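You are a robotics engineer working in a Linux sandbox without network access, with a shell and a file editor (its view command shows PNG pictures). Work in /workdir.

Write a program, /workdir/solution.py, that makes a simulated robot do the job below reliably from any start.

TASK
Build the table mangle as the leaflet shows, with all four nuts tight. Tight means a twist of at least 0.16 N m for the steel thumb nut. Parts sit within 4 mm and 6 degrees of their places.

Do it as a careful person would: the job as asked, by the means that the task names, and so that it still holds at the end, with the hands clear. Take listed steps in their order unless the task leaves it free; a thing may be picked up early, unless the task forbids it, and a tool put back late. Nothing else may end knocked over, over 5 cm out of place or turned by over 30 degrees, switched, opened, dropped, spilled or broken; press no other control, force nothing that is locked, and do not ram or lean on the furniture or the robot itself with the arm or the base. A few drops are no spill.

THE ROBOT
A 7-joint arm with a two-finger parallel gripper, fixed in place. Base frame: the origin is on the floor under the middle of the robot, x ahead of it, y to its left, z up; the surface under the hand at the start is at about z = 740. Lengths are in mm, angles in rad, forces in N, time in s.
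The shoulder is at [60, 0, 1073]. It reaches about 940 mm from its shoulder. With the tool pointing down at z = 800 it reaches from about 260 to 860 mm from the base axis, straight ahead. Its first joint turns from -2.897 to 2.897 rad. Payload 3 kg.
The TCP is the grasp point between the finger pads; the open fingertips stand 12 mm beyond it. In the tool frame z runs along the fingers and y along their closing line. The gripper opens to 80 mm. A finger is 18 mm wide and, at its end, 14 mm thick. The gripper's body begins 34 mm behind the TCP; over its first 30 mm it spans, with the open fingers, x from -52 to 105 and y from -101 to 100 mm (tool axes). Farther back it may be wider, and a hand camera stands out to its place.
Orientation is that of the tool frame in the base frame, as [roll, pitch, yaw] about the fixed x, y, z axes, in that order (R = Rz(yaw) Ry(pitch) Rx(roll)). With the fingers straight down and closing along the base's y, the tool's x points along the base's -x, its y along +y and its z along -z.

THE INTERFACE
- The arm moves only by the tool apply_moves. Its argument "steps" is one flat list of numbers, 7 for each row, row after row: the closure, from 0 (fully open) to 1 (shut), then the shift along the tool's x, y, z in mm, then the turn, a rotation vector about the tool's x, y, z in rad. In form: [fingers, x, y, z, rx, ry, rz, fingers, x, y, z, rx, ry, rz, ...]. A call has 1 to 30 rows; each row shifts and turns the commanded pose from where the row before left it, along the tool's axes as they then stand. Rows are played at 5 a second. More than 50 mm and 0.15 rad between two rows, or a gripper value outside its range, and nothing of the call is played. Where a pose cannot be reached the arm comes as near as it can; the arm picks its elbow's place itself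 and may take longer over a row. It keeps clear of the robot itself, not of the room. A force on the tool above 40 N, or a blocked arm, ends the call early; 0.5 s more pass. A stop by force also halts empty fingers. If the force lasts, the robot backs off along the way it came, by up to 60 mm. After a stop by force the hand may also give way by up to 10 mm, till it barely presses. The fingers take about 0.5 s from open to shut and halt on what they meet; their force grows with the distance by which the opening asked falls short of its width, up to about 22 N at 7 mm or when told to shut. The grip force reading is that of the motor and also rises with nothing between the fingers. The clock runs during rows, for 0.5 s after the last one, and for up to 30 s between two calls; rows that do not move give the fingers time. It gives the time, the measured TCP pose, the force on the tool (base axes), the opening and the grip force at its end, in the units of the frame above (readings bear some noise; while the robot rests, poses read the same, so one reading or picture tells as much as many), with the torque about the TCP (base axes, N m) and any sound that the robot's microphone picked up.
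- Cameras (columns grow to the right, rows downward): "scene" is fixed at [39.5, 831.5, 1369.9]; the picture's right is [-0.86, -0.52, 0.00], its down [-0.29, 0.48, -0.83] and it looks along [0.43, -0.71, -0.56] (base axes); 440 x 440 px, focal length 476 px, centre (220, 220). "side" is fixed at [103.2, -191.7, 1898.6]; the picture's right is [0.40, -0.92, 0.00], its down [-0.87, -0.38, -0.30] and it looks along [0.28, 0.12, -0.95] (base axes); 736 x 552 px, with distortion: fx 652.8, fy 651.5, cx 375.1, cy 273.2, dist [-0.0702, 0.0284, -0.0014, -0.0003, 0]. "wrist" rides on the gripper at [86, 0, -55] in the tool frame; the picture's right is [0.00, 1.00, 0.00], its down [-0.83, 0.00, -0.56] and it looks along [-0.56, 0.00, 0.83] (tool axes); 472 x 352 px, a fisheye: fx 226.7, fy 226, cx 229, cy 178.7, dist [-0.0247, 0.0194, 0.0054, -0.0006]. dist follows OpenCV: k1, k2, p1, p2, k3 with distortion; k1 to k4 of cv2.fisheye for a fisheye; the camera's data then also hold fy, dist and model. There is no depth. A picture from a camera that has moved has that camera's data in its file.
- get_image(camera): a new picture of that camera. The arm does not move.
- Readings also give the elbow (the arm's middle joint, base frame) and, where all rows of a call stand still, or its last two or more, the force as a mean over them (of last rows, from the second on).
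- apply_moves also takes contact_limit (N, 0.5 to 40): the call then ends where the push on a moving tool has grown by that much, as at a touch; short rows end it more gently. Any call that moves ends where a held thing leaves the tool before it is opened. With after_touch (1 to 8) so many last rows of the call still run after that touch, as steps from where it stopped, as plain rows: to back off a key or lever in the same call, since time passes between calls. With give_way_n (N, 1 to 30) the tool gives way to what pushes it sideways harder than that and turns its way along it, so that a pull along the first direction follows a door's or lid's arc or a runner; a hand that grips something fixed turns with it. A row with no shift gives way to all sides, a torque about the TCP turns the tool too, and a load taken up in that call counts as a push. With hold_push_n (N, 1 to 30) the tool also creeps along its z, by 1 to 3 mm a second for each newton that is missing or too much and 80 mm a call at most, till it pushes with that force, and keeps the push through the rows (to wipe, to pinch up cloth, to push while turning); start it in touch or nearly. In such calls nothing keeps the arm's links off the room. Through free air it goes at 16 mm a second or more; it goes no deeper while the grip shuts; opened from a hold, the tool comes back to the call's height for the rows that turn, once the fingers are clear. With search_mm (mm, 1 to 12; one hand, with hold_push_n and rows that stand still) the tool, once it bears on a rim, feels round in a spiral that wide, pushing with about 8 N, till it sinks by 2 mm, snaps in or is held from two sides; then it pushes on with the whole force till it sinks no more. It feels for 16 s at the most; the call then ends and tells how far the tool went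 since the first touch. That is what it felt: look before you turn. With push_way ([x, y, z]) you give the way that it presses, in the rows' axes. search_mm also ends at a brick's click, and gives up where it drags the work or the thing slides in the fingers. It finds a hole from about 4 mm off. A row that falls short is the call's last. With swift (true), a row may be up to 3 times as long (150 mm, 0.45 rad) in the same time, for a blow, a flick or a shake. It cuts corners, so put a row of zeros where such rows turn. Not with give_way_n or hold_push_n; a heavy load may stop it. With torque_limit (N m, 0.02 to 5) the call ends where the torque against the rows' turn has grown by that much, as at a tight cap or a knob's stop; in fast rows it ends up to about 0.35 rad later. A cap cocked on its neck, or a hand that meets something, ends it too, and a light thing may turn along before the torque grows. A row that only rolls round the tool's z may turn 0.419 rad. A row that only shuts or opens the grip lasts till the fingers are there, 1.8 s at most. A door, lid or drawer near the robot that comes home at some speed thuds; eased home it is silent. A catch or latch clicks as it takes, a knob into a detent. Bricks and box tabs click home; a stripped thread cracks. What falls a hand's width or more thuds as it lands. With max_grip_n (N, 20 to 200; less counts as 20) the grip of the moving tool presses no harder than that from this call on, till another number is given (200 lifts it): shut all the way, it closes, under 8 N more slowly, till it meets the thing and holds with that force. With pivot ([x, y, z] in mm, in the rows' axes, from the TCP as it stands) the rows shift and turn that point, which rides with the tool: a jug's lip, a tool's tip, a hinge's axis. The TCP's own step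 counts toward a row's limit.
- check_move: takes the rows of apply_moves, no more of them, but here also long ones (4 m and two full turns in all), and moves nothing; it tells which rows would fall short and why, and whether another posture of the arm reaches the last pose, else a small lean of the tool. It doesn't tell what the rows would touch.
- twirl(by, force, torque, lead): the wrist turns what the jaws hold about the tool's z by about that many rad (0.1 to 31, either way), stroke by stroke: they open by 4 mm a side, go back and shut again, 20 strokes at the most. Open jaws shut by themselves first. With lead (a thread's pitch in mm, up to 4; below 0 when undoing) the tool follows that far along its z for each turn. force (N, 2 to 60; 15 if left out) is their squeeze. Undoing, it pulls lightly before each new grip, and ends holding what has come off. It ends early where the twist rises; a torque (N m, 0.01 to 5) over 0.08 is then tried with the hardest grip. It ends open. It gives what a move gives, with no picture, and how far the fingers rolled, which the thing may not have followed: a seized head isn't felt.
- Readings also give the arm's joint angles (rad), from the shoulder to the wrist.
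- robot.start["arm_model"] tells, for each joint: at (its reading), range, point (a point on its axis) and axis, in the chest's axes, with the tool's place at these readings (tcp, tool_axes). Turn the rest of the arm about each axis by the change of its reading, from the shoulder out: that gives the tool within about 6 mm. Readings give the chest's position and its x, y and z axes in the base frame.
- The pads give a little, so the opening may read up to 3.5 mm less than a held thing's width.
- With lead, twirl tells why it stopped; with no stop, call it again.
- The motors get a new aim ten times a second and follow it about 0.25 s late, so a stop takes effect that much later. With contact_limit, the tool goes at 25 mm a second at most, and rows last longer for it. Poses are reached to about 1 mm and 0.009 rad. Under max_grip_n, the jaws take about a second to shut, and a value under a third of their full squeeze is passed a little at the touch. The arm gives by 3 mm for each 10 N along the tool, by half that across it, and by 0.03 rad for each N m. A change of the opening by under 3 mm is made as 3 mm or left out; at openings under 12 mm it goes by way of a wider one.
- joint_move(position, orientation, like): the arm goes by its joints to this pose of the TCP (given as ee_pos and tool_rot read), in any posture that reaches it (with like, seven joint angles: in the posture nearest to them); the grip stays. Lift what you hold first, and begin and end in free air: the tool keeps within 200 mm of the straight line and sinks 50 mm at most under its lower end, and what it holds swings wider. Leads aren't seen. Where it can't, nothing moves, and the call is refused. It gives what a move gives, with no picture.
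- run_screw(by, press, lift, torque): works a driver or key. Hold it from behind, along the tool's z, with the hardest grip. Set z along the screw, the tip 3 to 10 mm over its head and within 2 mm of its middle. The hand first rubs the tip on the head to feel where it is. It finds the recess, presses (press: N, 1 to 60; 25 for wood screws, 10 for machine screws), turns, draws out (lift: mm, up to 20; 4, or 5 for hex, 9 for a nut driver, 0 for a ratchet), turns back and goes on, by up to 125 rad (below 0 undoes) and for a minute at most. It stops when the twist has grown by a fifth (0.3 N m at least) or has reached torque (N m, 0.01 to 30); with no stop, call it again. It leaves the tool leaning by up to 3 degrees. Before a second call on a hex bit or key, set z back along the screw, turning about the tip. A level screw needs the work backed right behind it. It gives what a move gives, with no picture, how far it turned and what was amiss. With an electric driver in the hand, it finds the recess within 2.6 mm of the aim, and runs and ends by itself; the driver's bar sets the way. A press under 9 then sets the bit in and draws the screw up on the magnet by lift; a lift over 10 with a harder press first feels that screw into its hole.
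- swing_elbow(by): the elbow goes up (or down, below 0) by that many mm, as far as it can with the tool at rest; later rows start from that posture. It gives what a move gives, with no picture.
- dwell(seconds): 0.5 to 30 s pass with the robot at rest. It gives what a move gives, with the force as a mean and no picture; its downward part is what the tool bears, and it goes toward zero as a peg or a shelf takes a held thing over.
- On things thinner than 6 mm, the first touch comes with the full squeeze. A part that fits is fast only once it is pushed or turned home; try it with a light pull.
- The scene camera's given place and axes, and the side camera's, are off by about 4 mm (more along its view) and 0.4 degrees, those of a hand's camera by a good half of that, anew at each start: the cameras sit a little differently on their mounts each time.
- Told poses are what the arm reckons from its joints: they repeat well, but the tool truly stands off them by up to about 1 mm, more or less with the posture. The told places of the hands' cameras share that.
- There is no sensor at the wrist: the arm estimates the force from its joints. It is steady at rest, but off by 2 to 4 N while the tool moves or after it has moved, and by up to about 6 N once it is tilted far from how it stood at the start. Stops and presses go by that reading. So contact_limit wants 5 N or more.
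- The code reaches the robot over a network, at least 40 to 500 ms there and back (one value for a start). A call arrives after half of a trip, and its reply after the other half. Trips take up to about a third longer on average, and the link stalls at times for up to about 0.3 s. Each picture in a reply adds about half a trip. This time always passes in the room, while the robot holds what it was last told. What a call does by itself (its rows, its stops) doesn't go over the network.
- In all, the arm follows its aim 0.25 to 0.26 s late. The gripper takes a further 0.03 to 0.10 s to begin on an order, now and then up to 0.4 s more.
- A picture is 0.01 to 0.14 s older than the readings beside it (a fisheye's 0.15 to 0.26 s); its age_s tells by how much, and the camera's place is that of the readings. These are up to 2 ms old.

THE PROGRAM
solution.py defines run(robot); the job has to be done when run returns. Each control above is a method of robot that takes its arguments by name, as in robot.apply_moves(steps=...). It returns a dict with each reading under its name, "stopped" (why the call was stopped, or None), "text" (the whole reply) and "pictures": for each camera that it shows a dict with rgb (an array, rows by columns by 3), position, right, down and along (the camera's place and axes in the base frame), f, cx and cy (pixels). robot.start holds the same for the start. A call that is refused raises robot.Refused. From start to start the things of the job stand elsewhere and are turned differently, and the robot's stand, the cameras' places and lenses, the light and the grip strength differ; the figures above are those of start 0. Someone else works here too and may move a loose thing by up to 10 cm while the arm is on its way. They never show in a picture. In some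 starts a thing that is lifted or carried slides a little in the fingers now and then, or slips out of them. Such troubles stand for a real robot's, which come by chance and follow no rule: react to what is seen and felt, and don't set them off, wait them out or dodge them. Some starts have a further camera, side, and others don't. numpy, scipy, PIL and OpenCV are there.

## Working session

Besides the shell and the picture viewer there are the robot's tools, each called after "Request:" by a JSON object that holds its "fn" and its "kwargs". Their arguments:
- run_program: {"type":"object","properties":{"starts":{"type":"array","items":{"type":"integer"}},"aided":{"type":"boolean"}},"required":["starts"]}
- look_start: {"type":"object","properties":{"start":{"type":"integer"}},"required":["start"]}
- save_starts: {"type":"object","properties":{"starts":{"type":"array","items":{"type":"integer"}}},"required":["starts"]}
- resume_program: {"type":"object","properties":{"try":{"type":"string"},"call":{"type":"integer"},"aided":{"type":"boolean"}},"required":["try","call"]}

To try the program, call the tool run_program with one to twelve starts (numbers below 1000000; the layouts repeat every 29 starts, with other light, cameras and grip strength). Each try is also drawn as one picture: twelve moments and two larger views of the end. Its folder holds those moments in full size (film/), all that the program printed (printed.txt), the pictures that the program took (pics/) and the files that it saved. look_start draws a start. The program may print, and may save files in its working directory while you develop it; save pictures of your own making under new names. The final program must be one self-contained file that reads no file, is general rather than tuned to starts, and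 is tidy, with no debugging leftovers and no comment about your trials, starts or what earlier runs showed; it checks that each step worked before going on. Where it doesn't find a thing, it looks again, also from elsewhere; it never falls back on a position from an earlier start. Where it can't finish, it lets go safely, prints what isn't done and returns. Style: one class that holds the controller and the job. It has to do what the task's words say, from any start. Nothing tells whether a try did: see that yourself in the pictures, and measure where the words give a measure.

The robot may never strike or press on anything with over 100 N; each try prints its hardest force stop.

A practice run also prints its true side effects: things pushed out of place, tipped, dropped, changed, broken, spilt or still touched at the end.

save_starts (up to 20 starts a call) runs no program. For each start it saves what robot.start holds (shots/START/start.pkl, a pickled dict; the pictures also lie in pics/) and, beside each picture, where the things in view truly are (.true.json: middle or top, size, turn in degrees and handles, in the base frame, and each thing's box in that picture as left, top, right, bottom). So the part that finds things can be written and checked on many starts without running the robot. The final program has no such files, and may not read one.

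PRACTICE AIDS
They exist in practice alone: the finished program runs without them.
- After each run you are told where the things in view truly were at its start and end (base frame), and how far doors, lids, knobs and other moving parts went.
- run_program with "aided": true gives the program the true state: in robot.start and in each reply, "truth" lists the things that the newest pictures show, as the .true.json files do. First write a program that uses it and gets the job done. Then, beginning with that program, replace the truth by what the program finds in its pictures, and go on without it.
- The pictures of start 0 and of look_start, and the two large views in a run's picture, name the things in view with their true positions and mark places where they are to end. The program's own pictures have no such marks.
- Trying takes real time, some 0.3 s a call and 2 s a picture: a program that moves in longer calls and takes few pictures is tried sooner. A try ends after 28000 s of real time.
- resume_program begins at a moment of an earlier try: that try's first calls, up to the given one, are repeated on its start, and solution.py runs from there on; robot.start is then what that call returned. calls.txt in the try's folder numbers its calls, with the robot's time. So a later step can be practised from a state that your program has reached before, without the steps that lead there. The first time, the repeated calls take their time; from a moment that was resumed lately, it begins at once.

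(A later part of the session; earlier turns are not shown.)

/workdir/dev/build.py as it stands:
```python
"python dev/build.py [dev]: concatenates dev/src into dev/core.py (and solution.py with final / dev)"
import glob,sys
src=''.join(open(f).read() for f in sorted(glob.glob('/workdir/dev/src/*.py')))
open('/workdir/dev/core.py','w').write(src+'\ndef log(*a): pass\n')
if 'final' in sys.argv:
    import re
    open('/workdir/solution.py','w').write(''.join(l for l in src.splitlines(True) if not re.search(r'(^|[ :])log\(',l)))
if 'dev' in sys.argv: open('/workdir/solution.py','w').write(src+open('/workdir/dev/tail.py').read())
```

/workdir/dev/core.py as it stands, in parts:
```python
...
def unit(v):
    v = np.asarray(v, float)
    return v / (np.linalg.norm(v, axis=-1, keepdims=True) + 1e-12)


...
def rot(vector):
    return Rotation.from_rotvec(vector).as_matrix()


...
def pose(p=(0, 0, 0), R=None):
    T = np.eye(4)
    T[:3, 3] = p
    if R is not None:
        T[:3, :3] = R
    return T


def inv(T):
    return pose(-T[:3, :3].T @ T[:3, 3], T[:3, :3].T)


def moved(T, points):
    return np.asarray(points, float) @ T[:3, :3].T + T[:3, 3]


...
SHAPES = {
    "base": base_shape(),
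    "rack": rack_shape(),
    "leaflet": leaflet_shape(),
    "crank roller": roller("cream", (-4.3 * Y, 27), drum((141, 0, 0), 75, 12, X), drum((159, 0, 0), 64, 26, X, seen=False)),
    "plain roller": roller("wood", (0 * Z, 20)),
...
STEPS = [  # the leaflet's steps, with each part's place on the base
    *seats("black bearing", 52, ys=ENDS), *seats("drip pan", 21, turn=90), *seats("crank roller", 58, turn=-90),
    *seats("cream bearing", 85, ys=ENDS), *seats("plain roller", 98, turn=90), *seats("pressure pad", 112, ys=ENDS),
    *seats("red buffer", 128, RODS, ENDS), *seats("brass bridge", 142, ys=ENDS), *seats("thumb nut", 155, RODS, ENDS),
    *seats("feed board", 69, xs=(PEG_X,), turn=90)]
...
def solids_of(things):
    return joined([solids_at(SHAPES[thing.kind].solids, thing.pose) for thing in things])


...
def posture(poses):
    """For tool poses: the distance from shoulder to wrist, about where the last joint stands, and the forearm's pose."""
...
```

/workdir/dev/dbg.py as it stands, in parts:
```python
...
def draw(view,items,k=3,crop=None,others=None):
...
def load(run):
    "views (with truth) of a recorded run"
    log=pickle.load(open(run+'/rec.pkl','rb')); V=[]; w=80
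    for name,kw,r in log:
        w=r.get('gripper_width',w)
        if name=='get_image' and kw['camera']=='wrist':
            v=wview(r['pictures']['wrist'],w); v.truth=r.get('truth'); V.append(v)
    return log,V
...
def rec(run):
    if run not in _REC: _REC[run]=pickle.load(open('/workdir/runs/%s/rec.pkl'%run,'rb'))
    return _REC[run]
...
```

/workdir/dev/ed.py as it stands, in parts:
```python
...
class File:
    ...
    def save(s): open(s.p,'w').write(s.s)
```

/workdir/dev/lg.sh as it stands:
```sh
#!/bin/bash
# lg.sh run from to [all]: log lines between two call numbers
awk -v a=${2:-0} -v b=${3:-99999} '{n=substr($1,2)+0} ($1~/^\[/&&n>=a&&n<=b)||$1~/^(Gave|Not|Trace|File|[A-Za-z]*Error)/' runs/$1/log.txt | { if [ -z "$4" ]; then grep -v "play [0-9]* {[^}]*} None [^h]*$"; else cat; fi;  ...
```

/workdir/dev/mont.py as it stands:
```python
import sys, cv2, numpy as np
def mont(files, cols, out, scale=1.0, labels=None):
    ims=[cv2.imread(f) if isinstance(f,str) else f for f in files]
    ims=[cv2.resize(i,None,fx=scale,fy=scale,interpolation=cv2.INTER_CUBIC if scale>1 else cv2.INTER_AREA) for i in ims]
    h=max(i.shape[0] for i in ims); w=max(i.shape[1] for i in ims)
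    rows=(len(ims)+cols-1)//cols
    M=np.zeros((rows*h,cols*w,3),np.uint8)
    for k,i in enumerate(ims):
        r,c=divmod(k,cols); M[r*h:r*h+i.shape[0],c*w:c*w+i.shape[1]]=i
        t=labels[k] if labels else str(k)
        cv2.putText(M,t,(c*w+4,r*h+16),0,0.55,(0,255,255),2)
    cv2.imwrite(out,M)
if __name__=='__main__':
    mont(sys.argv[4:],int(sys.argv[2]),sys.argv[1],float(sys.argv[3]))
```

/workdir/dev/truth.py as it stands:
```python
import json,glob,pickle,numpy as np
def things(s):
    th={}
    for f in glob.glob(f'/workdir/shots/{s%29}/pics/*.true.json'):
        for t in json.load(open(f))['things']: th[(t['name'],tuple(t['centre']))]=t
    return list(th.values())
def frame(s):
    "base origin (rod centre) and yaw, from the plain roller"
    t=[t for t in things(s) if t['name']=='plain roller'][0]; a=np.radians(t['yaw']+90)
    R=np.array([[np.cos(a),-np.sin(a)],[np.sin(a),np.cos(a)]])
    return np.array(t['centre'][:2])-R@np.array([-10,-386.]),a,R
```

```bash
cd /workdir; dev/lg.sh 020_start13 0 200 a | head -70; cat > dev/t31.py <<'E'
from dbg import *
L=rec('020_start13')
for i,(n,k,r) in enumerate(L):
    if i>52 and n=='apply_moves': print(i,r['ee_pos'],r['tool_rot'],r['elbow'],r['joint angles'],(r['stopped'] or '')[:80])
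print(L[0][2]['arm_model'])
E
python dev/t31.py
```

```text
[2] play 7 {} None [520.3 145.3 1039.3] [-0.1 0. -0.7] 80.1 [-2.1, -1.1, -2.2]
[3] base namespace(pose=array([[1. , 0. , 0. , 540.4],
 [-0. , 1. , 0. , 146.4],
 [0. , 0. , 1. , 740. ],
 [0. , 0. , 0. , 1. ]]), score=np.float64(0.5491176508279199), count=np.float64(241.9535285454068), mount=None)
[5] play 5 {} None [530.3 146.1 945.3] [-0.1 -0.3 0.3] 80.1 [-0.6, 0.0, -0.6]
[8] play 7 {} None [530.3 146.1 945.2] [-0.2 -0.3 0.2] 80.1 [-2.7, 0.1, -1.5]
[11] play 5 {} None [530.7 146.8 945.3] [0.3 0.4 0.3] 80.1 [-1.0, 0.8, -1.0]
[14] play 8 {} None [530.4 145.8 945.2] [-0. -0.6 0.2] 80.1 [-1.6, 0.7, -2.3]
[17] play 12 {} None [531. 146.6 944.4] [0.6 0.1 -0.6] 80.1 [-1.9, 1.3, -2.5]
[20] play 12 {} None [530.4 147.2 944.8] [-0.1 0.8 -0.2] 80.1 [-2.8, 2.1, -1.1]
[23] play 9 {} None [530.6 146.5 944.6] [0.2 0.1 -0.4] 80.1 [-2.7, -0.6, -2.8]
[26] play 9 {} None [530.3 146. 944.2] [-0.1 -0.4 -0.8] 80.1 [-1.2, 2.8, -2.7]
[29] play 9 {} None [530.5 146.6 944.5] [0.1 0.1 -0.5] 80.1 [0.8, 1.9, -0.1]
[30] calibrated 9 0.6849020773437208 [542. 149.9 739. ] -0.06378546148841167 [1.4 0.9 -0.7] [-0.2 0.3 0. ]
[30] leaflet (np.float64(0.9119275064068669), array([243.8, 97.8, 1. ]))
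[32] play 16 {} None [410.3 327.2 980.9] [-0.2 -0. 0.2] 80.1 [-0.3, 1.4, -0.8]
[35] play 9 {} None [373.6 576.1 978. ] [-0.6 -0.3 -0.9] 80.1 [-0.8, -0.5, -1.9]
[38] play 8 {} None [565. 538.1 960.5] [0.3 0.5 -0.3] 80.1 [-3.3, -2.0, -1.8]
[41] play 8 {} None [653.9 321.9 980.6] [-0.3 0.1 -0. ] 80.1 [-0.1, 0.0, -2.2]
[44] play 11 {} None [657.5 -10.6 980.5] [0.6 0. -0.2] 80.1 [-1.3, -1.1, -0.4]
[47] play 11 {} None [654.5 -321.7 981.1] [0.9 0.4 0.4] 80.1 [-1.3, 3.2, -3.0]
[50] play 9 {} None [410.9 -326.9 980.8] [1.1 0.1 0.2] 80.1 [-1.2, 0.0, -3.2]
[53] play 11 {} None [416.8 -10.3 980.8] [-0.2 0.4 0.1] 80.1 [-1.8, 0.9, -2.0]
[54] found crank roller 1.14 False [531.8 -126. 783.5] [-0. 0. 1.]
[54] found plain roller 1.15 False [531.6 -235.8 783.3] [0. 0. 1.]
[54] found feed board 1.30 False [362.2 47.3 746.8] [0. 0. 1.]
[54] found drip pan 1.00 False [335.9 263.6 749.1] [0. 0. 1.]
[54] found pressure pad 1.34 False [627.8 502.8 746.3] [0. 0. 1.]
[54] found pressure pad 1.34 False [342.1 625.2 747. ] [0. 0. 1.]
[54] found brass bridge 1.34 False [665.9 381.8 744. ] [0. 0. 1.]
[54] found brass bridge 1.23 False [709.5 573.1 744.8] [0. 0. 1.]
[54] found red buffer 1.21 False [576.2 329.8 748.8] [0. 0. 1.]
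[54] found red buffer 1.20 False [500.8 386.3 748.7] [0. 0. 1.]
[54] found red buffer 1.25 False [443.7 369.4 748.4] [0. 0. 1.]
[54] found red buffer 1.18 False [319.1 527.2 748.8] [0. 0. 1.]
[54] found cream bearing 1.17 False [488.6 460.6 760. ] [0. 0. 1.]
[54] found cream bearing 1.19 False [387.8 442.1 759.8] [0. 0. 1.]
[54] found black bearing 1.22 False [683.3 186.8 751.9] [0. 0. 1.]
[54] found black bearing 1.24 False [424.9 545.7 752.1] [0. 0. 1.]
[54] found thumb nut 1.18 False [629.6 -46.5 747.6] [0. 0. 1.]
[54] found thumb nut 1.08 False [454.2 -350.2 747.4] [0. 0. 1.]
[54] found thumb nut 1.11 False [744.2 -99.1 747.6] [0. 0. 1.]
[54] found thumb nut 1.00 False [435.1 -27. 747.9] [0. 0. 1.]
[54] STEP 0 black bearing clock 58.4
[54] CLEAR brass bridge
[54] TAKE brass bridge [167. 423.3 5.8] w 76.0 80 lean 37 cost 13.3
[56] play 28 {} None [674.1 564.4 804.4] [-0.4 0.3 -0.4] 80.1 [-3.9, 0.2, 0.3]
[57] hover 1.20 0.89 [0.4 0.8 -0. ]
[58] play 4 {} None [687.9 567.8 787.2] [0.2 -0.3 -0.1] 80.1 [-2.1, 0.8, -1.6]
[59] play 10 L12 None [707.5 572.7 761.1] [0.6 -0.4 0.2] 80.1 [-2.6, 0.6, -0.9]
[60] play 5 L10 None [710.1 574. 757.1] [0.3 0.1 0.2] 80.1 [-1.1, 0.2, -2.3]
[61] play 3 {'max_grip_n': 200} None [710. 574. 757.1] [0.2 0.1 0.2] 75.6 [-1.2, -0.6, -2.2]
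[62] play 5 {} None [692.9 568.8 781.5] [0.5 -0.6 0.6] 75.6 [-3.0, 0.1, -2.0]
[64] play 7 {} None [692.8 470.1 782.5] [0.3 0.2 0.1] 75.6 [-1.7, 1.0, -2.5]
[64] LAY brass bridge [150. 320. 6.] [0. 0. 1.]
[65] play 3 {} None [692.8 469.7 769.9] [0.3 -0.2 0.5] 75.6 [-1.4, 0.9, -0.9]
[66] play 10 L10 None [693. 470.1 757.5] [0.5 0.2 0.1] 75.6 [-2.5, -0.9, -2.9]
[67] play 3 {} None [693. 470.1 757.5] [0.5 0.2 0.1] 80.1 [-2.7, -1.3, -1.2]
[68] play 7 {} row 5: the arm was blocked [675.8 461.7 783.2] [14.6 9.9 -22.1] 80.1 [-2.3, 0.3, -1.2]
[68] SETBACK row 5: the arm was blocked
[69] play 3 {} row 3: the arm was blocked (forearm on something outside) [672.1 461.6 786.2] [1.5 2.9 -5. ] 80.1 [-2.6, 0.3, -1.8]
[69] SETBACK row 3: the arm was blocked (forearm on something outside)
[70] play 2 {} row 2: the arm was blocked [667.1 463.5 791.3] [0.2 4.9 -2.9] 80.1 [-0.9, -0.9, -1.7]
[70] SETBACK row 2: the arm was blocked
[71] play 2 {} row 2: the arm was blocked [662.8 464.6 793.2] [0.9 4.2 -6.1] 80.1 [-2.9, -1.6, -2.1]
[71] SETBACK row 2: the arm was blocked
[72] play 2 {} row 2: the arm was blocked [661. 465.4 793.9] [3.4 3.9 -7.3] 80.1 [-1.6, -1.1, -1.8]
[72] SETBACK row 2: the arm was blocked
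[73] play 2 {} row 2: the arm was blocked [655.6 466.6 797.4] [-0.2 4.3 -4.5] 80.1 [-0.6, -0.3, -0.3]
53 [418.2, -10.8, 980.7] [-3.14, -0.265, 3.11] [47.2, -2.9, 1399.1] [0.009, -0.295, -0.038, 2.599, -0.012, 1.101, 0.012] 
56 [675.5, 564.2, 804.3] [-3.141, -0.649, 0.25] [307.0, 203.9, 1137.0] [0.656, 1.119, 0.131, 1.157, -1.005, 0.443, -1.874] 
58 [688.7, 567.1, 786.7] [3.141, -0.646, 0.255] [311.9, 205.0, 1108.0] [0.646, 1.211, 0.15, 1.04, -0.977, 0.461, -1.937] 
59 [708.3, 572.0, 760.6] [3.141, -0.646, 0.255] [310.9, 207.9, 1049.9] [0.646, 1.389, 0.185, 0.791, -0.92, 0.511, -2.054] 
60 [710.9, 573.3, 756.6] [3.141, -0.646, 0.255] [308.8, 209.1, 1037.0] [0.649, 1.431, 0.195, 0.728, -0.904, 0.527, -2.084] 
61 [710.8, 573.3, 756.6] [3.141, -0.646, 0.255] [308.8, 209.1, 1037.0] [0.649, 1.431, 0.194, 0.728, -0.904, 0.527, -2.082] 
62 [693.7, 568.1, 781.0] [3.141, -0.646, 0.255] [312.1, 206.0, 1096.1] [0.646, 1.248, 0.154, 0.991, -0.963, 0.468, -1.962] 
64 [693.6, 469.4, 782.0] [-3.141, -0.646, 0.525] [337.9, 146.0, 1161.0] [0.447, 1.044, 0.138, 1.408, -1.119, 0.099, -2.103] 
65 [693.6, 469.0, 769.4] [3.141, -0.648, 0.526] [340.0, 149.0, 1152.2] [0.459, 1.072, 0.119, 1.386, -1.129, 0.087, -2.084] 
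66 [693.8, 469.4, 757.0] [-3.141, -0.646, 0.525] [341.0, 152.1, 1142.0] [0.469, 1.105, 0.105, 1.358, -1.134, 0.077, -2.072] 
67 [693.8, 469.4, 757.0] [-3.141, -0.646, 0.525] [341.0, 152.1, 1142.0] [0.469, 1.105, 0.105, 1.358, -1.134, 0.077, -2.072] 
68 [676.6, 461.0, 782.7] [-3.141, -0.647, 0.524] [329.9, 151.9, 1177.1] [0.497, 0.991, 0.059, 1.487, -1.178, 0.045, -1.99] stopped in row 5: the arm was blocked; the commanded pose is now the measured on
69 [672.9, 460.9, 785.7] [-3.142, -0.646, 0.525] [327.1, 153.0, 1181.9] [0.506, 0.976, 0.049, 1.504, -1.185, 0.042, -1.974] stopped in row 3: the arm was blocked (forearm on something outside); the comman
70 [667.9, 462.8, 790.8] [-3.14, -0.649, 0.529] [323.9, 153.9, 1188.0] [0.515, 0.956, 0.042, 1.524, -1.196, 0.033, -1.96] stopped in row 2: the arm was blocked; the commanded pose is now the measured on
71 [663.6, 463.9, 792.7] [-3.133, -0.648, 0.527] [322.9, 153.9, 1190.9] [0.522, 0.948, 0.037, 1.536, -1.201, 0.028, -1.946] stopped in row 2: the arm was blocked; the commanded pose is now the measured on
72 [661.8, 464.7, 793.4] [-3.131, -0.648, 0.525] [322.0, 155.0, 1191.9] [0.525, 0.944, 0.035, 1.541, -1.203, 0.024, -1.941] stopped in row 2: the arm was blocked; the commanded pose is now the measured on
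73 [656.4, 465.9, 796.9] [-3.13, -0.647, 0.529] [319.1, 156.0, 1197.0] [0.536, 0.927, 0.026, 1.56, -1.211, 0.019, -1.923] stopped in row 2: the arm was blocked; the commanded pose is now the measured on
74 [652.2, 465.7, 801.6] [-3.129, -0.648, 0.527] [316.1, 156.1, 1203.2] [0.543, 0.908, 0.019, 1.581, -1.218, 0.019, -1.909] stopped in row 3: the arm was blocked; the commanded pose is now the measured on
75 [645.7, 466.6, 806.3] [-3.129, -0.648, 0.527] [310.9, 158.0, 1208.9] [0.56, 0.885, 0.005, 1.604, -1.234, 0.012, -1.881] stopped in row 2: the arm was blocked; the commanded pose is now the measured on
76 [638.9, 466.9, 814.2] [-3.121, -0.653, 0.532] [306.0, 158.0, 1217.0] [0.574, 0.857, -0.01, 1.634, -1.251, -0.005, -1.857] stopped in row 2: the arm was blocked; the commanded pose is now the measured on
{'at': [0.23963, -0.65729, 0.02339, 2.48256, 0.01414, 1.31807, 0.25569], 'range': [[-2.86234, 2.86234], [-1.72788, 1.72788], [-2.86234, 2.86234], [0.10472, 3.03687], [-2.86234, 2.86234], [-0.57596, 3.12414], [-3.64774, 2.07694]], 'point': [[60.0, 0.0, 0.0], [60.0, 0.0, 0.0], [-127.6, -45.8, 250.2], [-64.6, -28.4, 300.5], [314.9, 71.5, 283.7], [314.9, 71.5, 283.7], [399.9, 93.6, 176.6]], 'axis': [[0.0, 0.0, 1.0], [-0.2373, 0.9714, 0.0], [-0.5935, -0.145, 0.7916], [-0.2553, 0.9668, -0.0143], [0.9366, 0.2436, -0.2517], [-0.2519, 0.9678, -0.0007], [-0.0016, -0.0011, -1.0]], 'slides': [False, False, False, False, False, False, False], 'tcp': [399.7, 93.4, 76.6], 'tool_axes': [[-1.0, 0.0011, 0.0016], [0.0011, 1.0, -0.0011], [-0.0016, -0.0011, -1.0]]}
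```

View /workdir/runs/020_start13/film.png

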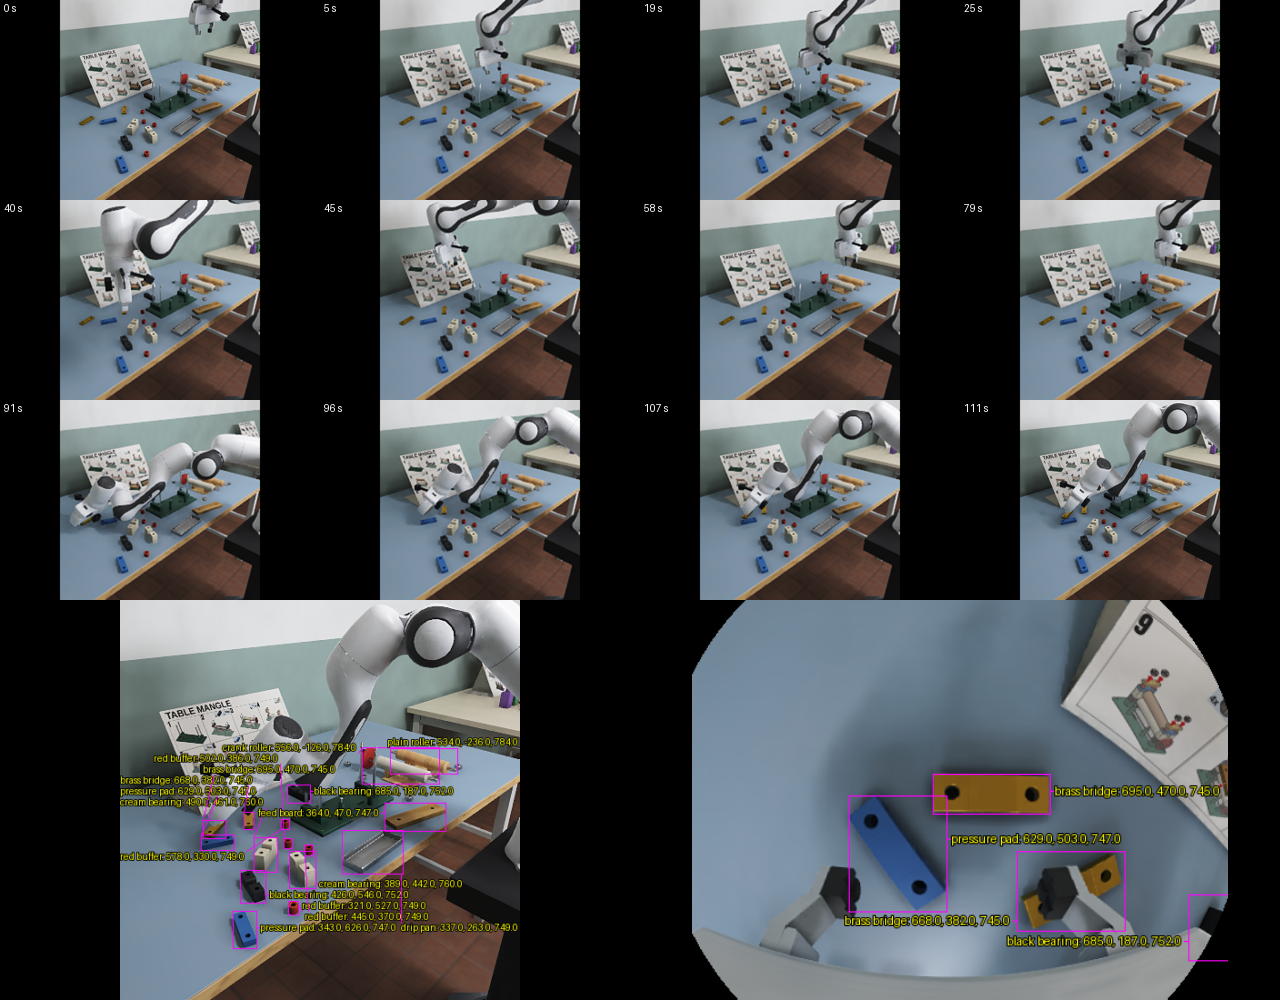

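```bash
cd /workdir; cat > dev/fk.py <<'E'
from dbg import *
def links(model,q):
    "poses (world) of joint points/axes at readings q"
    T=pose((0,0,1073)); out=[]
    for at,p,a,v in zip(model['at'],model['point'],model['axis'],q):
        p=np.array(p); a=unit(a)
        out.append((moved(T,p),T[:3,:3]@a))
        T=T@pose(p)@pose(R=rot(a*(v-at)))@pose(-p)
    return out,T@pose(model['tcp'],np.array(model['tool_axes']).T)
def link5(model,q):
    J,_=links(model,q); x=J[4][1]; y=unit(J[5][1]-(J[5][1]@x)*x)
    return pose(J[5][0],np.c_[x,y,np.cross(x,y)])
E
cat > dev/t32.py <<'E'
from fk import *
L=rec('020_start13'); m=L[0][2]['arm_model']; v,st=at('020_start13',57,False)
B=solids_of(st.fixed[:1])
for i in (60,64,66,67,68,69,70,72,74,76):
    r=L[i][2]; F=link5(m,r['joint angles']); T=pose(r['ee_pos'],Rotation.from_euler('xyz',r['tool_rot']).as_matrix())
    est=posture(T)[2][0]
    tips=moved(st.base,[(x,110,165) for x in (-26,26)])
    print(i,F[:3,3],est[:3,3],'axis',F[:3,0],est[:3,0],'j6',F[:3,1],'tips in link5',moved(inv(F),tips).round())
E
python dev/t32.py
```

```text
60 [576.53 459.02 896.17] [565.78 464.03 889.24] axis [ 0.58  0.6  -0.54] [ 0.6   0.55 -0.58] j6 [-0.8   0.3  -0.52] tips in link5 [[-160.  -16. -132.]
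 [-129.  -57. -141.]]
64 [592.88 323.77 920.52] [513.89 398.64 897.28] axis [ 0.51  0.4  -0.76] [ 0.44  0.38 -0.81] j6 [-0.85  0.09 -0.52] tips in link5 [[-52.  68. -54.]
 [-25.  24. -61.]]
66 [595.39 323.01 896.3 ] [515.17 394.78 871.52] axis [ 0.51  0.37 -0.77] [ 0.42  0.37 -0.83] j6 [-0.85  0.07 -0.53] tips in link5 [[-70.  59. -44.]
 [-43.  15. -52.]]
67 [595.39 323.01 896.3 ] [515.17 394.78 871.52] axis [ 0.51  0.37 -0.77] [ 0.42  0.37 -0.83] j6 [-0.85  0.07 -0.53] tips in link5 [[-70.  59. -44.]
 [-43.  15. -52.]]
68 [583.9  314.89 926.13] [499.07 382.52 896.36] axis [ 0.51  0.34 -0.79] [ 0.4   0.35 -0.85] j6 [-0.83 -0.01 -0.55] tips in link5 [[-36.  69. -44.]
 [-10.  26. -55.]]
69 [581.49 314.71 929.95] [495.4  382.65 899.56] axis [ 0.51  0.34 -0.79] [ 0.4   0.35 -0.85] j6 [-0.83 -0.03 -0.55] tips in link5 [[-32.  70. -45.]
 [ -5.  27. -56.]]
70 [578.3  315.61 935.96] [491.02 382.14 903.94] axis [ 0.51  0.34 -0.79] [ 0.39  0.35 -0.85] j6 [-0.83 -0.05 -0.56] tips in link5 [[-26.  72. -46.]
 [  1.  29. -58.]]
72 [574.46 316.72 938.01] [486.42 380.8  906.52] axis [ 0.51  0.34 -0.79] [ 0.38  0.34 -0.86] j6 [-0.83 -0.06 -0.56] tips in link5 [[-22.  71. -48.]
 [  5.  28. -60.]]
74 [567.88 316.87 947.53] [477.44 380.45 914.66] axis [ 0.51  0.33 -0.79] [ 0.37  0.34 -0.86] j6 [-0.82 -0.09 -0.56] tips in link5 [[-11.  72. -50.]
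 [ 16.  30. -63.]]
76 [558.92 316.99 962.  ] [466.16 376.02 925.97] axis [ 0.51  0.32 -0.8 ] [ 0.36  0.34 -0.87] j6 [-0.8  -0.14 -0.58] tips in link5 [[  6.  76. -51.]
 [ 33.  34. -67.]]
```

```bash
cd /workdir; cat > dev/t33.py <<'E'
from fk import *
rows=[]
for run in sorted(glob.glob('runs/01[4-9]*/rec.pkl')+glob.glob('runs/020*/rec.pkl')):
    L=pickle.load(open(run,'rb')); m=L[0][2]['arm_model']
    for i,(n,k,r) in enumerate(L):
        if n=='apply_moves':
            T=pose(r['ee_pos'],Rotation.from_euler('xyz',r['tool_rot']).as_matrix())
            F=link5(m,r['joint angles']); s,roll,E=posture(T); E=E[0]
            rows.append((np.arccos(E[:3,0]@T[:3,2]),np.linalg.norm(F[:3,3]-E[:3,3]),np.arccos(min(1,E[:3,0]@F[:3,0])),roll[0]-r['joint angles'][6],s[0],np.arccos(-T[2,2]),*r['joint angles'],int(run[5:8]),int(run.split('start')[1].split('/')[0]),i))
R=np.array(rows); np.save('dev/post.npy',R); print(len(R))
for a,b in zip((0,.15,.3,.45,.6,.8,1.0,1.3),(.15,.3,.45,.6,.8,1.0,1.3,3)):
    q=R[(R[:,0]>=a)&(R[:,0]<b)]
    if len(q): print(a,b,len(q),'wrist err',np.percentile(q[:,1],(50,90,99,100)),'axis err',np.percentile(q[:,2],(50,90,99,100)),'roll err',np.percentile(np.abs(q[:,3]),(50,90,99,100)))
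print(R[np.argsort(-R[:,1])[:200:8]])
E
python dev/t33.py
```

```text
6414
0 0.15 944 wrist err [ 72.28  89.52  96.16 114.32] axis err [0.15 0.83 0.88 0.89] roll err [0.85 1.06 1.17 1.45]
0.15 0.3 510 wrist err [ 29.41  74.03 115.33 142.88] axis err [0.08 0.45 0.81 1.25] roll err [0.32 0.87 1.45 1.89]
0.3 0.45 806 wrist err [ 13.99  50.98  74.59 124.32] axis err [0.06 0.32 0.69 1.2 ] roll err [0.16 0.59 0.87 1.57]
0.45 0.6 1011 wrist err [ 13.83  44.17 135.38 153.76] axis err [0.08 0.32 0.6  1.11] roll err [0.16 0.51 1.79 2.12]
0.6 0.8 2459 wrist err [  6.81  33.21  49.85 142.88] axis err [0.05 0.27 0.46 1.11] roll err [0.07 0.38 0.58 1.9 ]
0.8 1.0 332 wrist err [ 7.16 24.82 49.85 62.07] axis err [0.05 0.25 0.55 0.72] roll err [0.08 0.29 0.58 0.71]
1.0 1.3 298 wrist err [ 8.3  20.69 26.99 46.74] axis err [0.09 0.25 0.3  0.53] roll err [0.09 0.23 0.3  0.54]
1.3 3 54 wrist err [ 5.07 16.47 20.54 21.16] axis err [0.06 0.19 0.23 0.23] roll err [0.06 0.18 0.23 0.23]
[[  0.49 153.76   0.33  -2.12 267.27   0.47   0.14   0.14   0.67   2.77  -1.79   0.43  -0.62  20.     6.   104.  ]
 [  0.25 142.88   0.28   1.89 320.15   0.42  -0.01   0.3    0.1    2.4    1.95  -0.07  -3.45  20.     3.   607.  ]
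 [  0.41 124.32   0.52   1.57 218.23   0.42  -1.47  -0.48   1.81   2.77   2.06   0.33  -3.13  20.     0.   638.  ]
 [  0.14 113.79   0.13  -1.45 605.04   0.65   0.51   0.98   0.05   1.5   -1.19   0.04  -1.97  20.    13.    69.  ]
 [  0.12 110.45   0.1   -1.42 635.31   0.65   0.47   1.1    0.1    1.36  -1.13   0.08  -2.07  20.    13.    67.  ]
 [  0.12  98.17   0.12   1.18 337.27   0.32   0.28   0.31  -0.19   2.5    1.27   0.02  -2.74  20.     3.   609.  ]
 [  0.04  92.33   0.42  -1.16 280.45   0.32   2.08  -0.54  -1.68   2.69  -1.39   0.4   -0.74  20.    15.   595.  ]
 [  0.03  91.58   0.63  -1.09 261.99   0.01   2.29  -0.73  -2.1    2.72  -1.59   0.62   0.62  17.    27.   687.  ]
 [  0.04  90.91   0.6   -1.08 265.55   0.01   2.35  -0.71  -2.14   2.71  -1.58   0.58   0.61  17.    27.   607.  ]
 [  0.01  90.33   0.63  -1.08 259.68   0.01   2.26  -0.72  -2.06   2.74  -1.56   0.63   0.58  17.    27.   674.  ]
 [  0.06  90.12   0.59  -1.08 262.13   0.01   2.35  -0.7   -2.15   2.72  -1.6    0.56   0.61  17.    27.   750.  ]
 [  0.04  90.04   0.57  -1.08 264.66   0.     2.38  -0.68  -2.17   2.72  -1.56   0.55   0.61  17.    27.   541.  ]
 [  0.03  89.88   0.66  -1.06 262.13   0.     2.27  -0.76  -2.08   2.72  -1.59   0.65   0.57  17.    27.   639.  ]
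 [  0.04  89.8    0.64  -1.07 264.3    0.     2.31  -0.74  -2.12   2.72  -1.6    0.62   0.6   17.    27.   700.  ]
 [  0.03  89.66   0.8   -1.06 262.47   0.     2.17  -0.9   -2.02   2.73  -1.65   0.79   0.58  17.    27.   845.  ]
 [  0.04  89.57   0.65  -1.07 264.26   0.     2.3   -0.75  -2.12   2.72  -1.6    0.62   0.62  17.    27.   692.  ]
 [  0.03  89.53   0.87  -1.07 262.24   0.01   2.13  -0.97  -1.99   2.73  -1.68   0.86   0.56  17.    27.   925.  ]
 [  0.01  89.47   0.63  -1.07 259.36   0.01   2.26  -0.72  -2.06   2.74  -1.56   0.63   0.59  17.    27.   672.  ]
 [  0.05  89.28   0.8   -1.06 262.66   0.     2.19  -0.9   -2.04   2.72  -1.67   0.77   0.57  17.    27.   872.  ]
 [  0.05  89.2    0.89  -1.06 264.81   0.     2.15  -0.98  -2.01   2.72  -1.7    0.87   0.59  17.    27.   914.  ]
 [  0.02  89.04   0.59  -1.06 263.44   0.01   2.33  -0.69  -2.12   2.72  -1.55   0.58   0.59  17.    27.   606.  ]
 [  0.03  88.82   0.47  -1.07 262.97   0.     2.46  -0.58  -2.23   2.72  -1.5    0.46   0.58  17.    27.   503.  ]
 [  0.03  88.72   0.47  -1.07 262.95   0.     2.46  -0.58  -2.23   2.72  -1.5    0.46   0.58  17.    27.   504.  ]
 [  0.01  88.57   0.59  -1.05 258.54   0.     2.29  -0.68  -2.08   2.74  -1.54   0.58   0.59  17.    27.   723.  ]
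 [  0.    88.45   0.81  -1.05 259.36   0.     2.14  -0.91  -1.98   2.74  -1.63   0.81   0.57  17.    27.   805.  ]]
```

```bash
cd /workdir; cat > dev/t34.py <<'E'
import numpy as np
np.set_printoptions(suppress=True,precision=2,linewidth=200)
R=np.load('dev/post.npy')
for lo,hi in ((200,300),(300,450),(450,600),(600,800)):
  print('stretch',lo,hi)
  for a,b in zip((0,.15,.3,.45,.6,.8,1.0),(.15,.3,.45,.6,.8,1.0,3)):
    q=R[(R[:,0]>=a)&(R[:,0]<b)&(R[:,4]>lo)&(R[:,4]<hi)]
    if len(q): print('  ',a,b,len(q),'axis err',np.percentile(q[:,2],(50,90,100)),'roll err',np.percentile(np.abs(q[:,3]),(50,90,99,100)))
E
python dev/t34.py; cat dev/dry.py
```

```text
stretch 200 300
   0 0.15 774 axis err [0.32 0.83 0.89] roll err [0.93 1.07 1.1  1.16]
   0.15 0.3 154 axis err [0.05 0.73 0.82] roll err [0.29 0.93 1.31 1.37]
   0.3 0.45 38 axis err [0.02 0.52 0.59] roll err [0.17 1.24 1.56 1.57]
   0.45 0.6 16 axis err [0.35 0.56 0.6 ] roll err [1.91 2.12 2.12 2.12]
   0.6 0.8 24 axis err [0.23 0.74 0.77] roll err [0.31 0.59 0.6  0.6 ]
   0.8 1.0 6 axis err [0.02 0.72 0.72] roll err [0.02 0.71 0.71 0.71]
   1.0 3 3 axis err [0.1  0.45 0.53] roll err [0.12 0.45 0.53 0.54]
stretch 300 450
   0 0.15 161 axis err [0.05 0.32 0.42] roll err [0.41 0.88 1.03 1.18]
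   0.15 0.3 346 axis err [0.1  0.3  1.25] roll err [0.36 0.73 1.22 1.89]
   0.3 0.45 569 axis err [0.04 0.27 1.2 ] roll err [0.1  0.55 0.84 0.87]
   0.45 0.6 477 axis err [0.06 0.32 1.11] roll err [0.12 0.52 0.71 1.89]
   0.6 0.8 1756 axis err [0.03 0.28 1.11] roll err [0.05 0.39 0.58 1.9 ]
   0.8 1.0 117 axis err [0.03 0.15 0.6 ] roll err [0.05 0.18 0.58 0.6 ]
   1.0 3 54 axis err [0.03 0.18 0.18] roll err [0.03 0.2  0.2  0.2 ]
stretch 450 600
   0 0.15 2 axis err [0.14 0.14 0.14] roll err [1.43 1.43 1.43 1.43]
   0.15 0.3 5 axis err [0.16 0.17 0.17] roll err [1.45 1.48 1.48 1.48]
   0.3 0.45 191 axis err [0.13 0.42 0.57] roll err [0.33 0.65 0.72 0.72]
   0.45 0.6 501 axis err [0.1  0.32 0.61] roll err [0.18 0.48 0.67 0.7 ]
   0.6 0.8 593 axis err [0.09 0.26 0.6 ] roll err [0.15 0.37 0.51 0.64]
   0.8 1.0 139 axis err [0.06 0.21 0.36] roll err [0.09 0.24 0.4  0.45]
   1.0 3 99 axis err [0.04 0.28 0.5 ] roll err [0.04 0.27 0.31 0.48]
stretch 600 800
   0 0.15 7 axis err [0.1  0.14 0.14] roll err [1.43 1.45 1.45 1.45]
   0.15 0.3 4 axis err [0.16 0.16 0.16] roll err [0.33 0.34 0.34 0.34]
   0.3 0.45 8 axis err [0.07 0.08 0.08] roll err [0.17 0.18 0.18 0.18]
   0.45 0.6 17 axis err [0.08 0.24 0.24] roll err [0.18 0.38 0.39 0.39]
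   0.6 0.8 86 axis err [0.14 0.26 0.27] roll err [0.2  0.33 0.35 0.35]
   0.8 1.0 70 axis err [0.15 0.4  0.42] roll err [0.19 0.39 0.4  0.4 ]
   1.0 3 196 axis err [0.11 0.24 0.29] roll err [0.11 0.23 0.29 0.3 ]
"dry run of the planning logic on true layouts: no physics, perfect sight"
from dbg import *
from t11 import layout
VERB='-v' in sys.argv
def lg(*a):
    if VERB and a[0]!='play' or a[0] in('SETBACK','no route'): print('   ',*a)
core.log=lg
class Fake:
    class Refused(Exception): pass
    def __init__(s,T): s.T=T; s.w=80; s.width=0; s.rows=0; s.calls=0; s.start=s.reply(); s.start['pictures']={'wrist':dict(position=T[:3,3],right=X,down=Y,along=Z)}
    def reply(s): return dict(ee_pos=s.T[:3,3],tool_rot=Rotation.from_matrix(s.T[:3,:3]).as_euler('xyz'),gripper_width=s.w,stopped=None,text='',clock=s.rows*.2+s.calls*.7,wrist_force=0)
    def check_move(s,steps): return {}
    def twirl(s,**k): s.w=34; return {**s.reply(),'stopped':'torque asked for'}
    def apply_moves(s,steps,**k):
        s.calls+=1
        for r in np.reshape(steps,(-1,7)):
            assert np.linalg.norm(r[1:4])<=50 and np.linalg.norm(r[4:])<=.15,r
            s.T=nudged(s.T,r[1:]); s.rows+=1; s.w=max(80*(1-r[0]),s.width if r[0]==1 else 0)
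            if spare_reach(s.T)[0]<-1 and s.width!=48: print('    out of reach',s.T[:3,3],spare_reach(s.T))
        return s.reply()
class Dry(MangleBuilder):
    moves=0
    def locate_base(s): s.base=s.B; s.fixed=s.K
    def survey(s,*a):
        if not s.loose and len(s.left)==len(STEPS):
            for t in s.L: s.add_loose(t.kind,t.pose)
    def look(s): return Record(tool=s.tool)
    def look_at(s,*a): return []
    def take_stock(s,*a,**k): pass
    def measure_hold(s,v): pass
    def inspect(s,seat): s.open_to(80); s.travel(s.over_base(min(seat.pose[0,3],0)-55,.4*seat.pose[1,3],235,180)); return s.base@seat.pose
    def take(s,thing,grip): s.robot.width=grip.width; super().take(thing,grip)
    def lay_aside(s):
        s.moves.append(s.held.kind.split()[0]); n=len(s.lost); h=s.held; super().lay_aside()
        if len(s.lost)>n: p=s.lost.pop(); s.moves[-1]+='(tipped)'; T=backed(s.tool,-HOVER)@h.pose; s.add_loose(h.kind,pose((*p[:2],0),rot(Z*heading(T)))@SHAPES[h.kind].rests[0])
core.refine=lambda kind,T,*a: Record(pose=T,merit=1.1,score=.8)
core.fit=lambda shape,T,*a,**k: Record(pose=T,score=.8,count=100)
def nuts(B,K,L,rng):
    while sum(t.kind=='thumb nut' for t in L)<4:
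        T=B@pose((rng.uniform(-230,200),rng.uniform(-540,100),8))
        if 260<np.linalg.norm((T[:3,3]-SHOULDER)[:2])<800 and clearance(SHAPES['thumb nut'].solids,T,solids_of(K+L))[0]>25: L.append(Record(kind='thumb nut',pose=T))
if __name__=='__main__':
  for s in [int(a) for a in sys.argv[1:] if a.isdigit()] or range(29):
    t0=time.time(); B,K,L=layout(s); nuts(B,K,L,np.random.default_rng(s))
    r=Fake(B@pose((-20,0,300),pointing_down(np.pi))); j=Dry(r); j.B,j.K,j.L=B,[k for k in K if k.kind!='rack'],L; j.moves=[]; j.run()
    print(s,'left',len(j.left),j.moves,'rows',r.rows,'calls',r.calls,'%.0fs'%(time.time()-t0),flush=True)
```

```bash
cd /workdir; for s in 27 0 3 6 15; do echo == $s; awk '/STEP 2 /{f=1} /STEP 3 /{f=0} f' runs/020_start$s/log.txt | grep -E "hold|slid|seat|laid|base |SETB|TAKE" | cut -c1-150; done
```

```text
== 27
[147] TAKE drip pan [-131.6  108.4    9.2] w 60.0 74 lean 0 cost 6.3
[151] SETBACK the drip pan is not where it was
[159] TAKE drip pan [-196.8   57.2    9.3] w 60.0 74 lean 15 cost 3.9
[174] TAKE drip pan [-190.    60.     9.1] w 60.0 74 lean 0 cost 5.5
[185]   hold 0.50 n81 [0.1 0.1 0. ] [ 0.  -0.  -0.1]
[185]   slid 0.51 n81 [-0.3 -0.1 -0. ] [ 0.  -0.6 -0.2]
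[185]   slid 0.50 n80 [-2.6 -0.4  2.3] [-0.  -2.3  0. ]
[185]   slid 0.61 n106 [-7.9 -0.3 19.5] [ 0.  -0.5 -0.2]
[185]   base 0.63 n59 [-0.2 -0.  -0. ]
[190]   hold 0.65 n107 [ 0.  -0.   0.1] [ 0.  -0.1 -0. ]
[190]   slid 0.65 n107 [ 0.  -0.   0.1] [ 0.  -0.1 -0. ]
[190]   base 0.56 n84 [-0.   0.2 -0.1]
[194]   laid at 0.0 [ 0.4 -0.3  0.7]
[200]   seat 0.64 first 0.59 rest 0.58 n77 [-0.5 -0.9  5.9] 0.8 deg match 0.3
[203]   seat 0.61 first 0.61 rest 0.60 n151 [ 0.2 -0.5 -0. ] 0.4 deg match 0.2
== 0
[122] TAKE drip pan [-194.8  116.4    9.4] w 60.0 74 lean 15 cost 4.9
[138] TAKE drip pan [ 10.  260.    9.3] w 60.0 74 lean 0 cost 0.3
[149]   hold 0.63 n95 [ 0.3  0.2 -0.2] [-0.  -0.3  0.1]
[149]   slid 0.70 n92 [-2.   0.2 -0.5] [-0.  -0.5  0.1]
[149]   base 0.74 n15 [-0.2  0.2  0. ]
[155]   hold 0.78 n92 [ 0.2 -0.  -0.3] [0.  0.3 0. ]
[155]   slid 0.73 n95 [ 2.3 -0.1 -0.4] [0.  0.2 0. ]
[155]   base 0.72 n51 [-0.3 -0.2 -0. ]
[159]   laid at 0.0 [-0.1  0.   0.8]
[165]   seat 0.72 first 0.72 rest 0.52 n77 [ 0.5 -0.2  0.3] 0.3 deg match 0.0
== 3
[118] TAKE drip pan [-140.9  108.7    8.7] w 60.0 74 lean 0 cost 0.6
[122] SETBACK the drip pan is not where it was
[130] TAKE drip pan [-178.1  163.1    8.8] w 60.0 74 lean 0 cost 0.5
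[144]   hold 0.59 n114 [ 0.1  0.4 -0. ] [-0.  -0.3 -0.1]
[144]   slid 0.67 n100 [-0.2  0.3 -0.9] [-0.  -1.1  0.1]
[144]   base 0.78 n14 [-0.3  0.4  0. ]
[148]   hold 0.67 n100 [ 0.1 -0.  -0.3] [-0.  0.  0.]
[148]   slid 0.56 n113 [-0.4  0.1 -0.1] [ 0.   0.6 -0.1]
[148]   base 0.74 n53 [-0.3 -0.3 -0.1]
[152]   laid at 0.0 [ 0.4 -0.3  2.2]
[158]   seat 0.66 first 0.66 rest 0.55 n77 [-0.3 -0.8 -0.5] 0.9 deg match 0.1
== 6
[173] TAKE drip pan [-154.4   99.     9.3] w 60.0 74 lean 0 cost 0.7
[187]   hold 0.77 n92 [ 0.1  0.  -0.5] [-0. -0. -0.]
[187]   slid 0.79 n93 [ 0.  -0.1 -1.1] [-0.  -0.6  0. ]
[187]   base 0.77 n20 [-0.   0.1 -0. ]
[192]   hold 0.82 n92 [ 0.   0.1 -0.3] [-0.  -0.   0.1]
[192]   slid 0.82 n92 [ 0.   0.1 -0.3] [-0.  -0.1  0.1]
[192]   base 0.75 n51 [ 0.1 -0.4 -0.1]
[196]   laid at 1.0 [ 0.5 -0.2  1.1]
[202]   seat 0.70 first 0.70 rest 0.54 n77 [ 0.4 -0.5  0.4] 0.7 deg match 0.2
== 15
[118] TAKE drip pan [-160.9  102.7    8.2] w 60.0 74 lean 0 cost 0.5
[130]   hold 0.60 n95 [ 0.1 -0.3 -0.2] [ 0.   0.  -0.1]
[130]   slid 0.77 n97 [ 0.1  0.1 -1.6] [ 0.  -0.6 -0.1]
[130]   base 0.80 n17 [-0.2  0.2  0. ]
[134]   hold 0.78 n96 [ 0.1  0.1 -0.2] [ 0.   0.2 -0.1]
[134]   slid 0.69 n100 [ 2.3  0.  -0.2] [ 0.   0.1 -0.1]
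[134]   base 0.75 n52 [ 0.2 -0.2 -0.1]
[138]   laid at 2.0 [ 0.3 -0.3  1.7]
[144]   seat 0.74 first 0.74 rest 0.53 n77 [ 0.4 -0.7 -0. ] 0.7 deg match 0.1
```

```bash
cd /workdir; cat dev/mont.py; cat > dev/t35.py <<'E'
from dbg import *
ims=[]
for run,c in (('020_start27',185),('020_start27',200),('020_start27',203),('020_start0',149),('020_start0',165),('020_start3',158)):
    L=rec(run)
    while L[c][0]!='get_image': c-=1
    v,st=at(run,c)
    items=[(SHAPES['drip pan'],v.tool@st.held.pose if st.held else st.base@STEPS[2].pose)]
    ims.append(draw(v,items,k=2,crop=300,others=solids_of(st.fixed[:3])))
cv2.imwrite('dev/o.png',np.vstack([np.hstack(ims[:3]),np.hstack(ims[3:])]))
E
python dev/t35.py
```

```text
import sys, cv2, numpy as np
def mont(files, cols, out, scale=1.0, labels=None):
    ims=[cv2.imread(f) if isinstance(f,str) else f for f in files]
    ims=[cv2.resize(i,None,fx=scale,fy=scale,interpolation=cv2.INTER_CUBIC if scale>1 else cv2.INTER_AREA) for i in ims]
    h=max(i.shape[0] for i in ims); w=max(i.shape[1] for i in ims)
    rows=(len(ims)+cols-1)//cols
    M=np.zeros((rows*h,cols*w,3),np.uint8)
    for k,i in enumerate(ims):
        r,c=divmod(k,cols); M[r*h:r*h+i.shape[0],c*w:c*w+i.shape[1]]=i
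        t=labels[k] if labels else str(k)
        cv2.putText(M,t,(c*w+4,r*h+16),0,0.55,(0,255,255),2)
    cv2.imwrite(out,M)
if __name__=='__main__':
    mont(sys.argv[4:],int(sys.argv[2]),sys.argv[1],float(sys.argv[3]))
```

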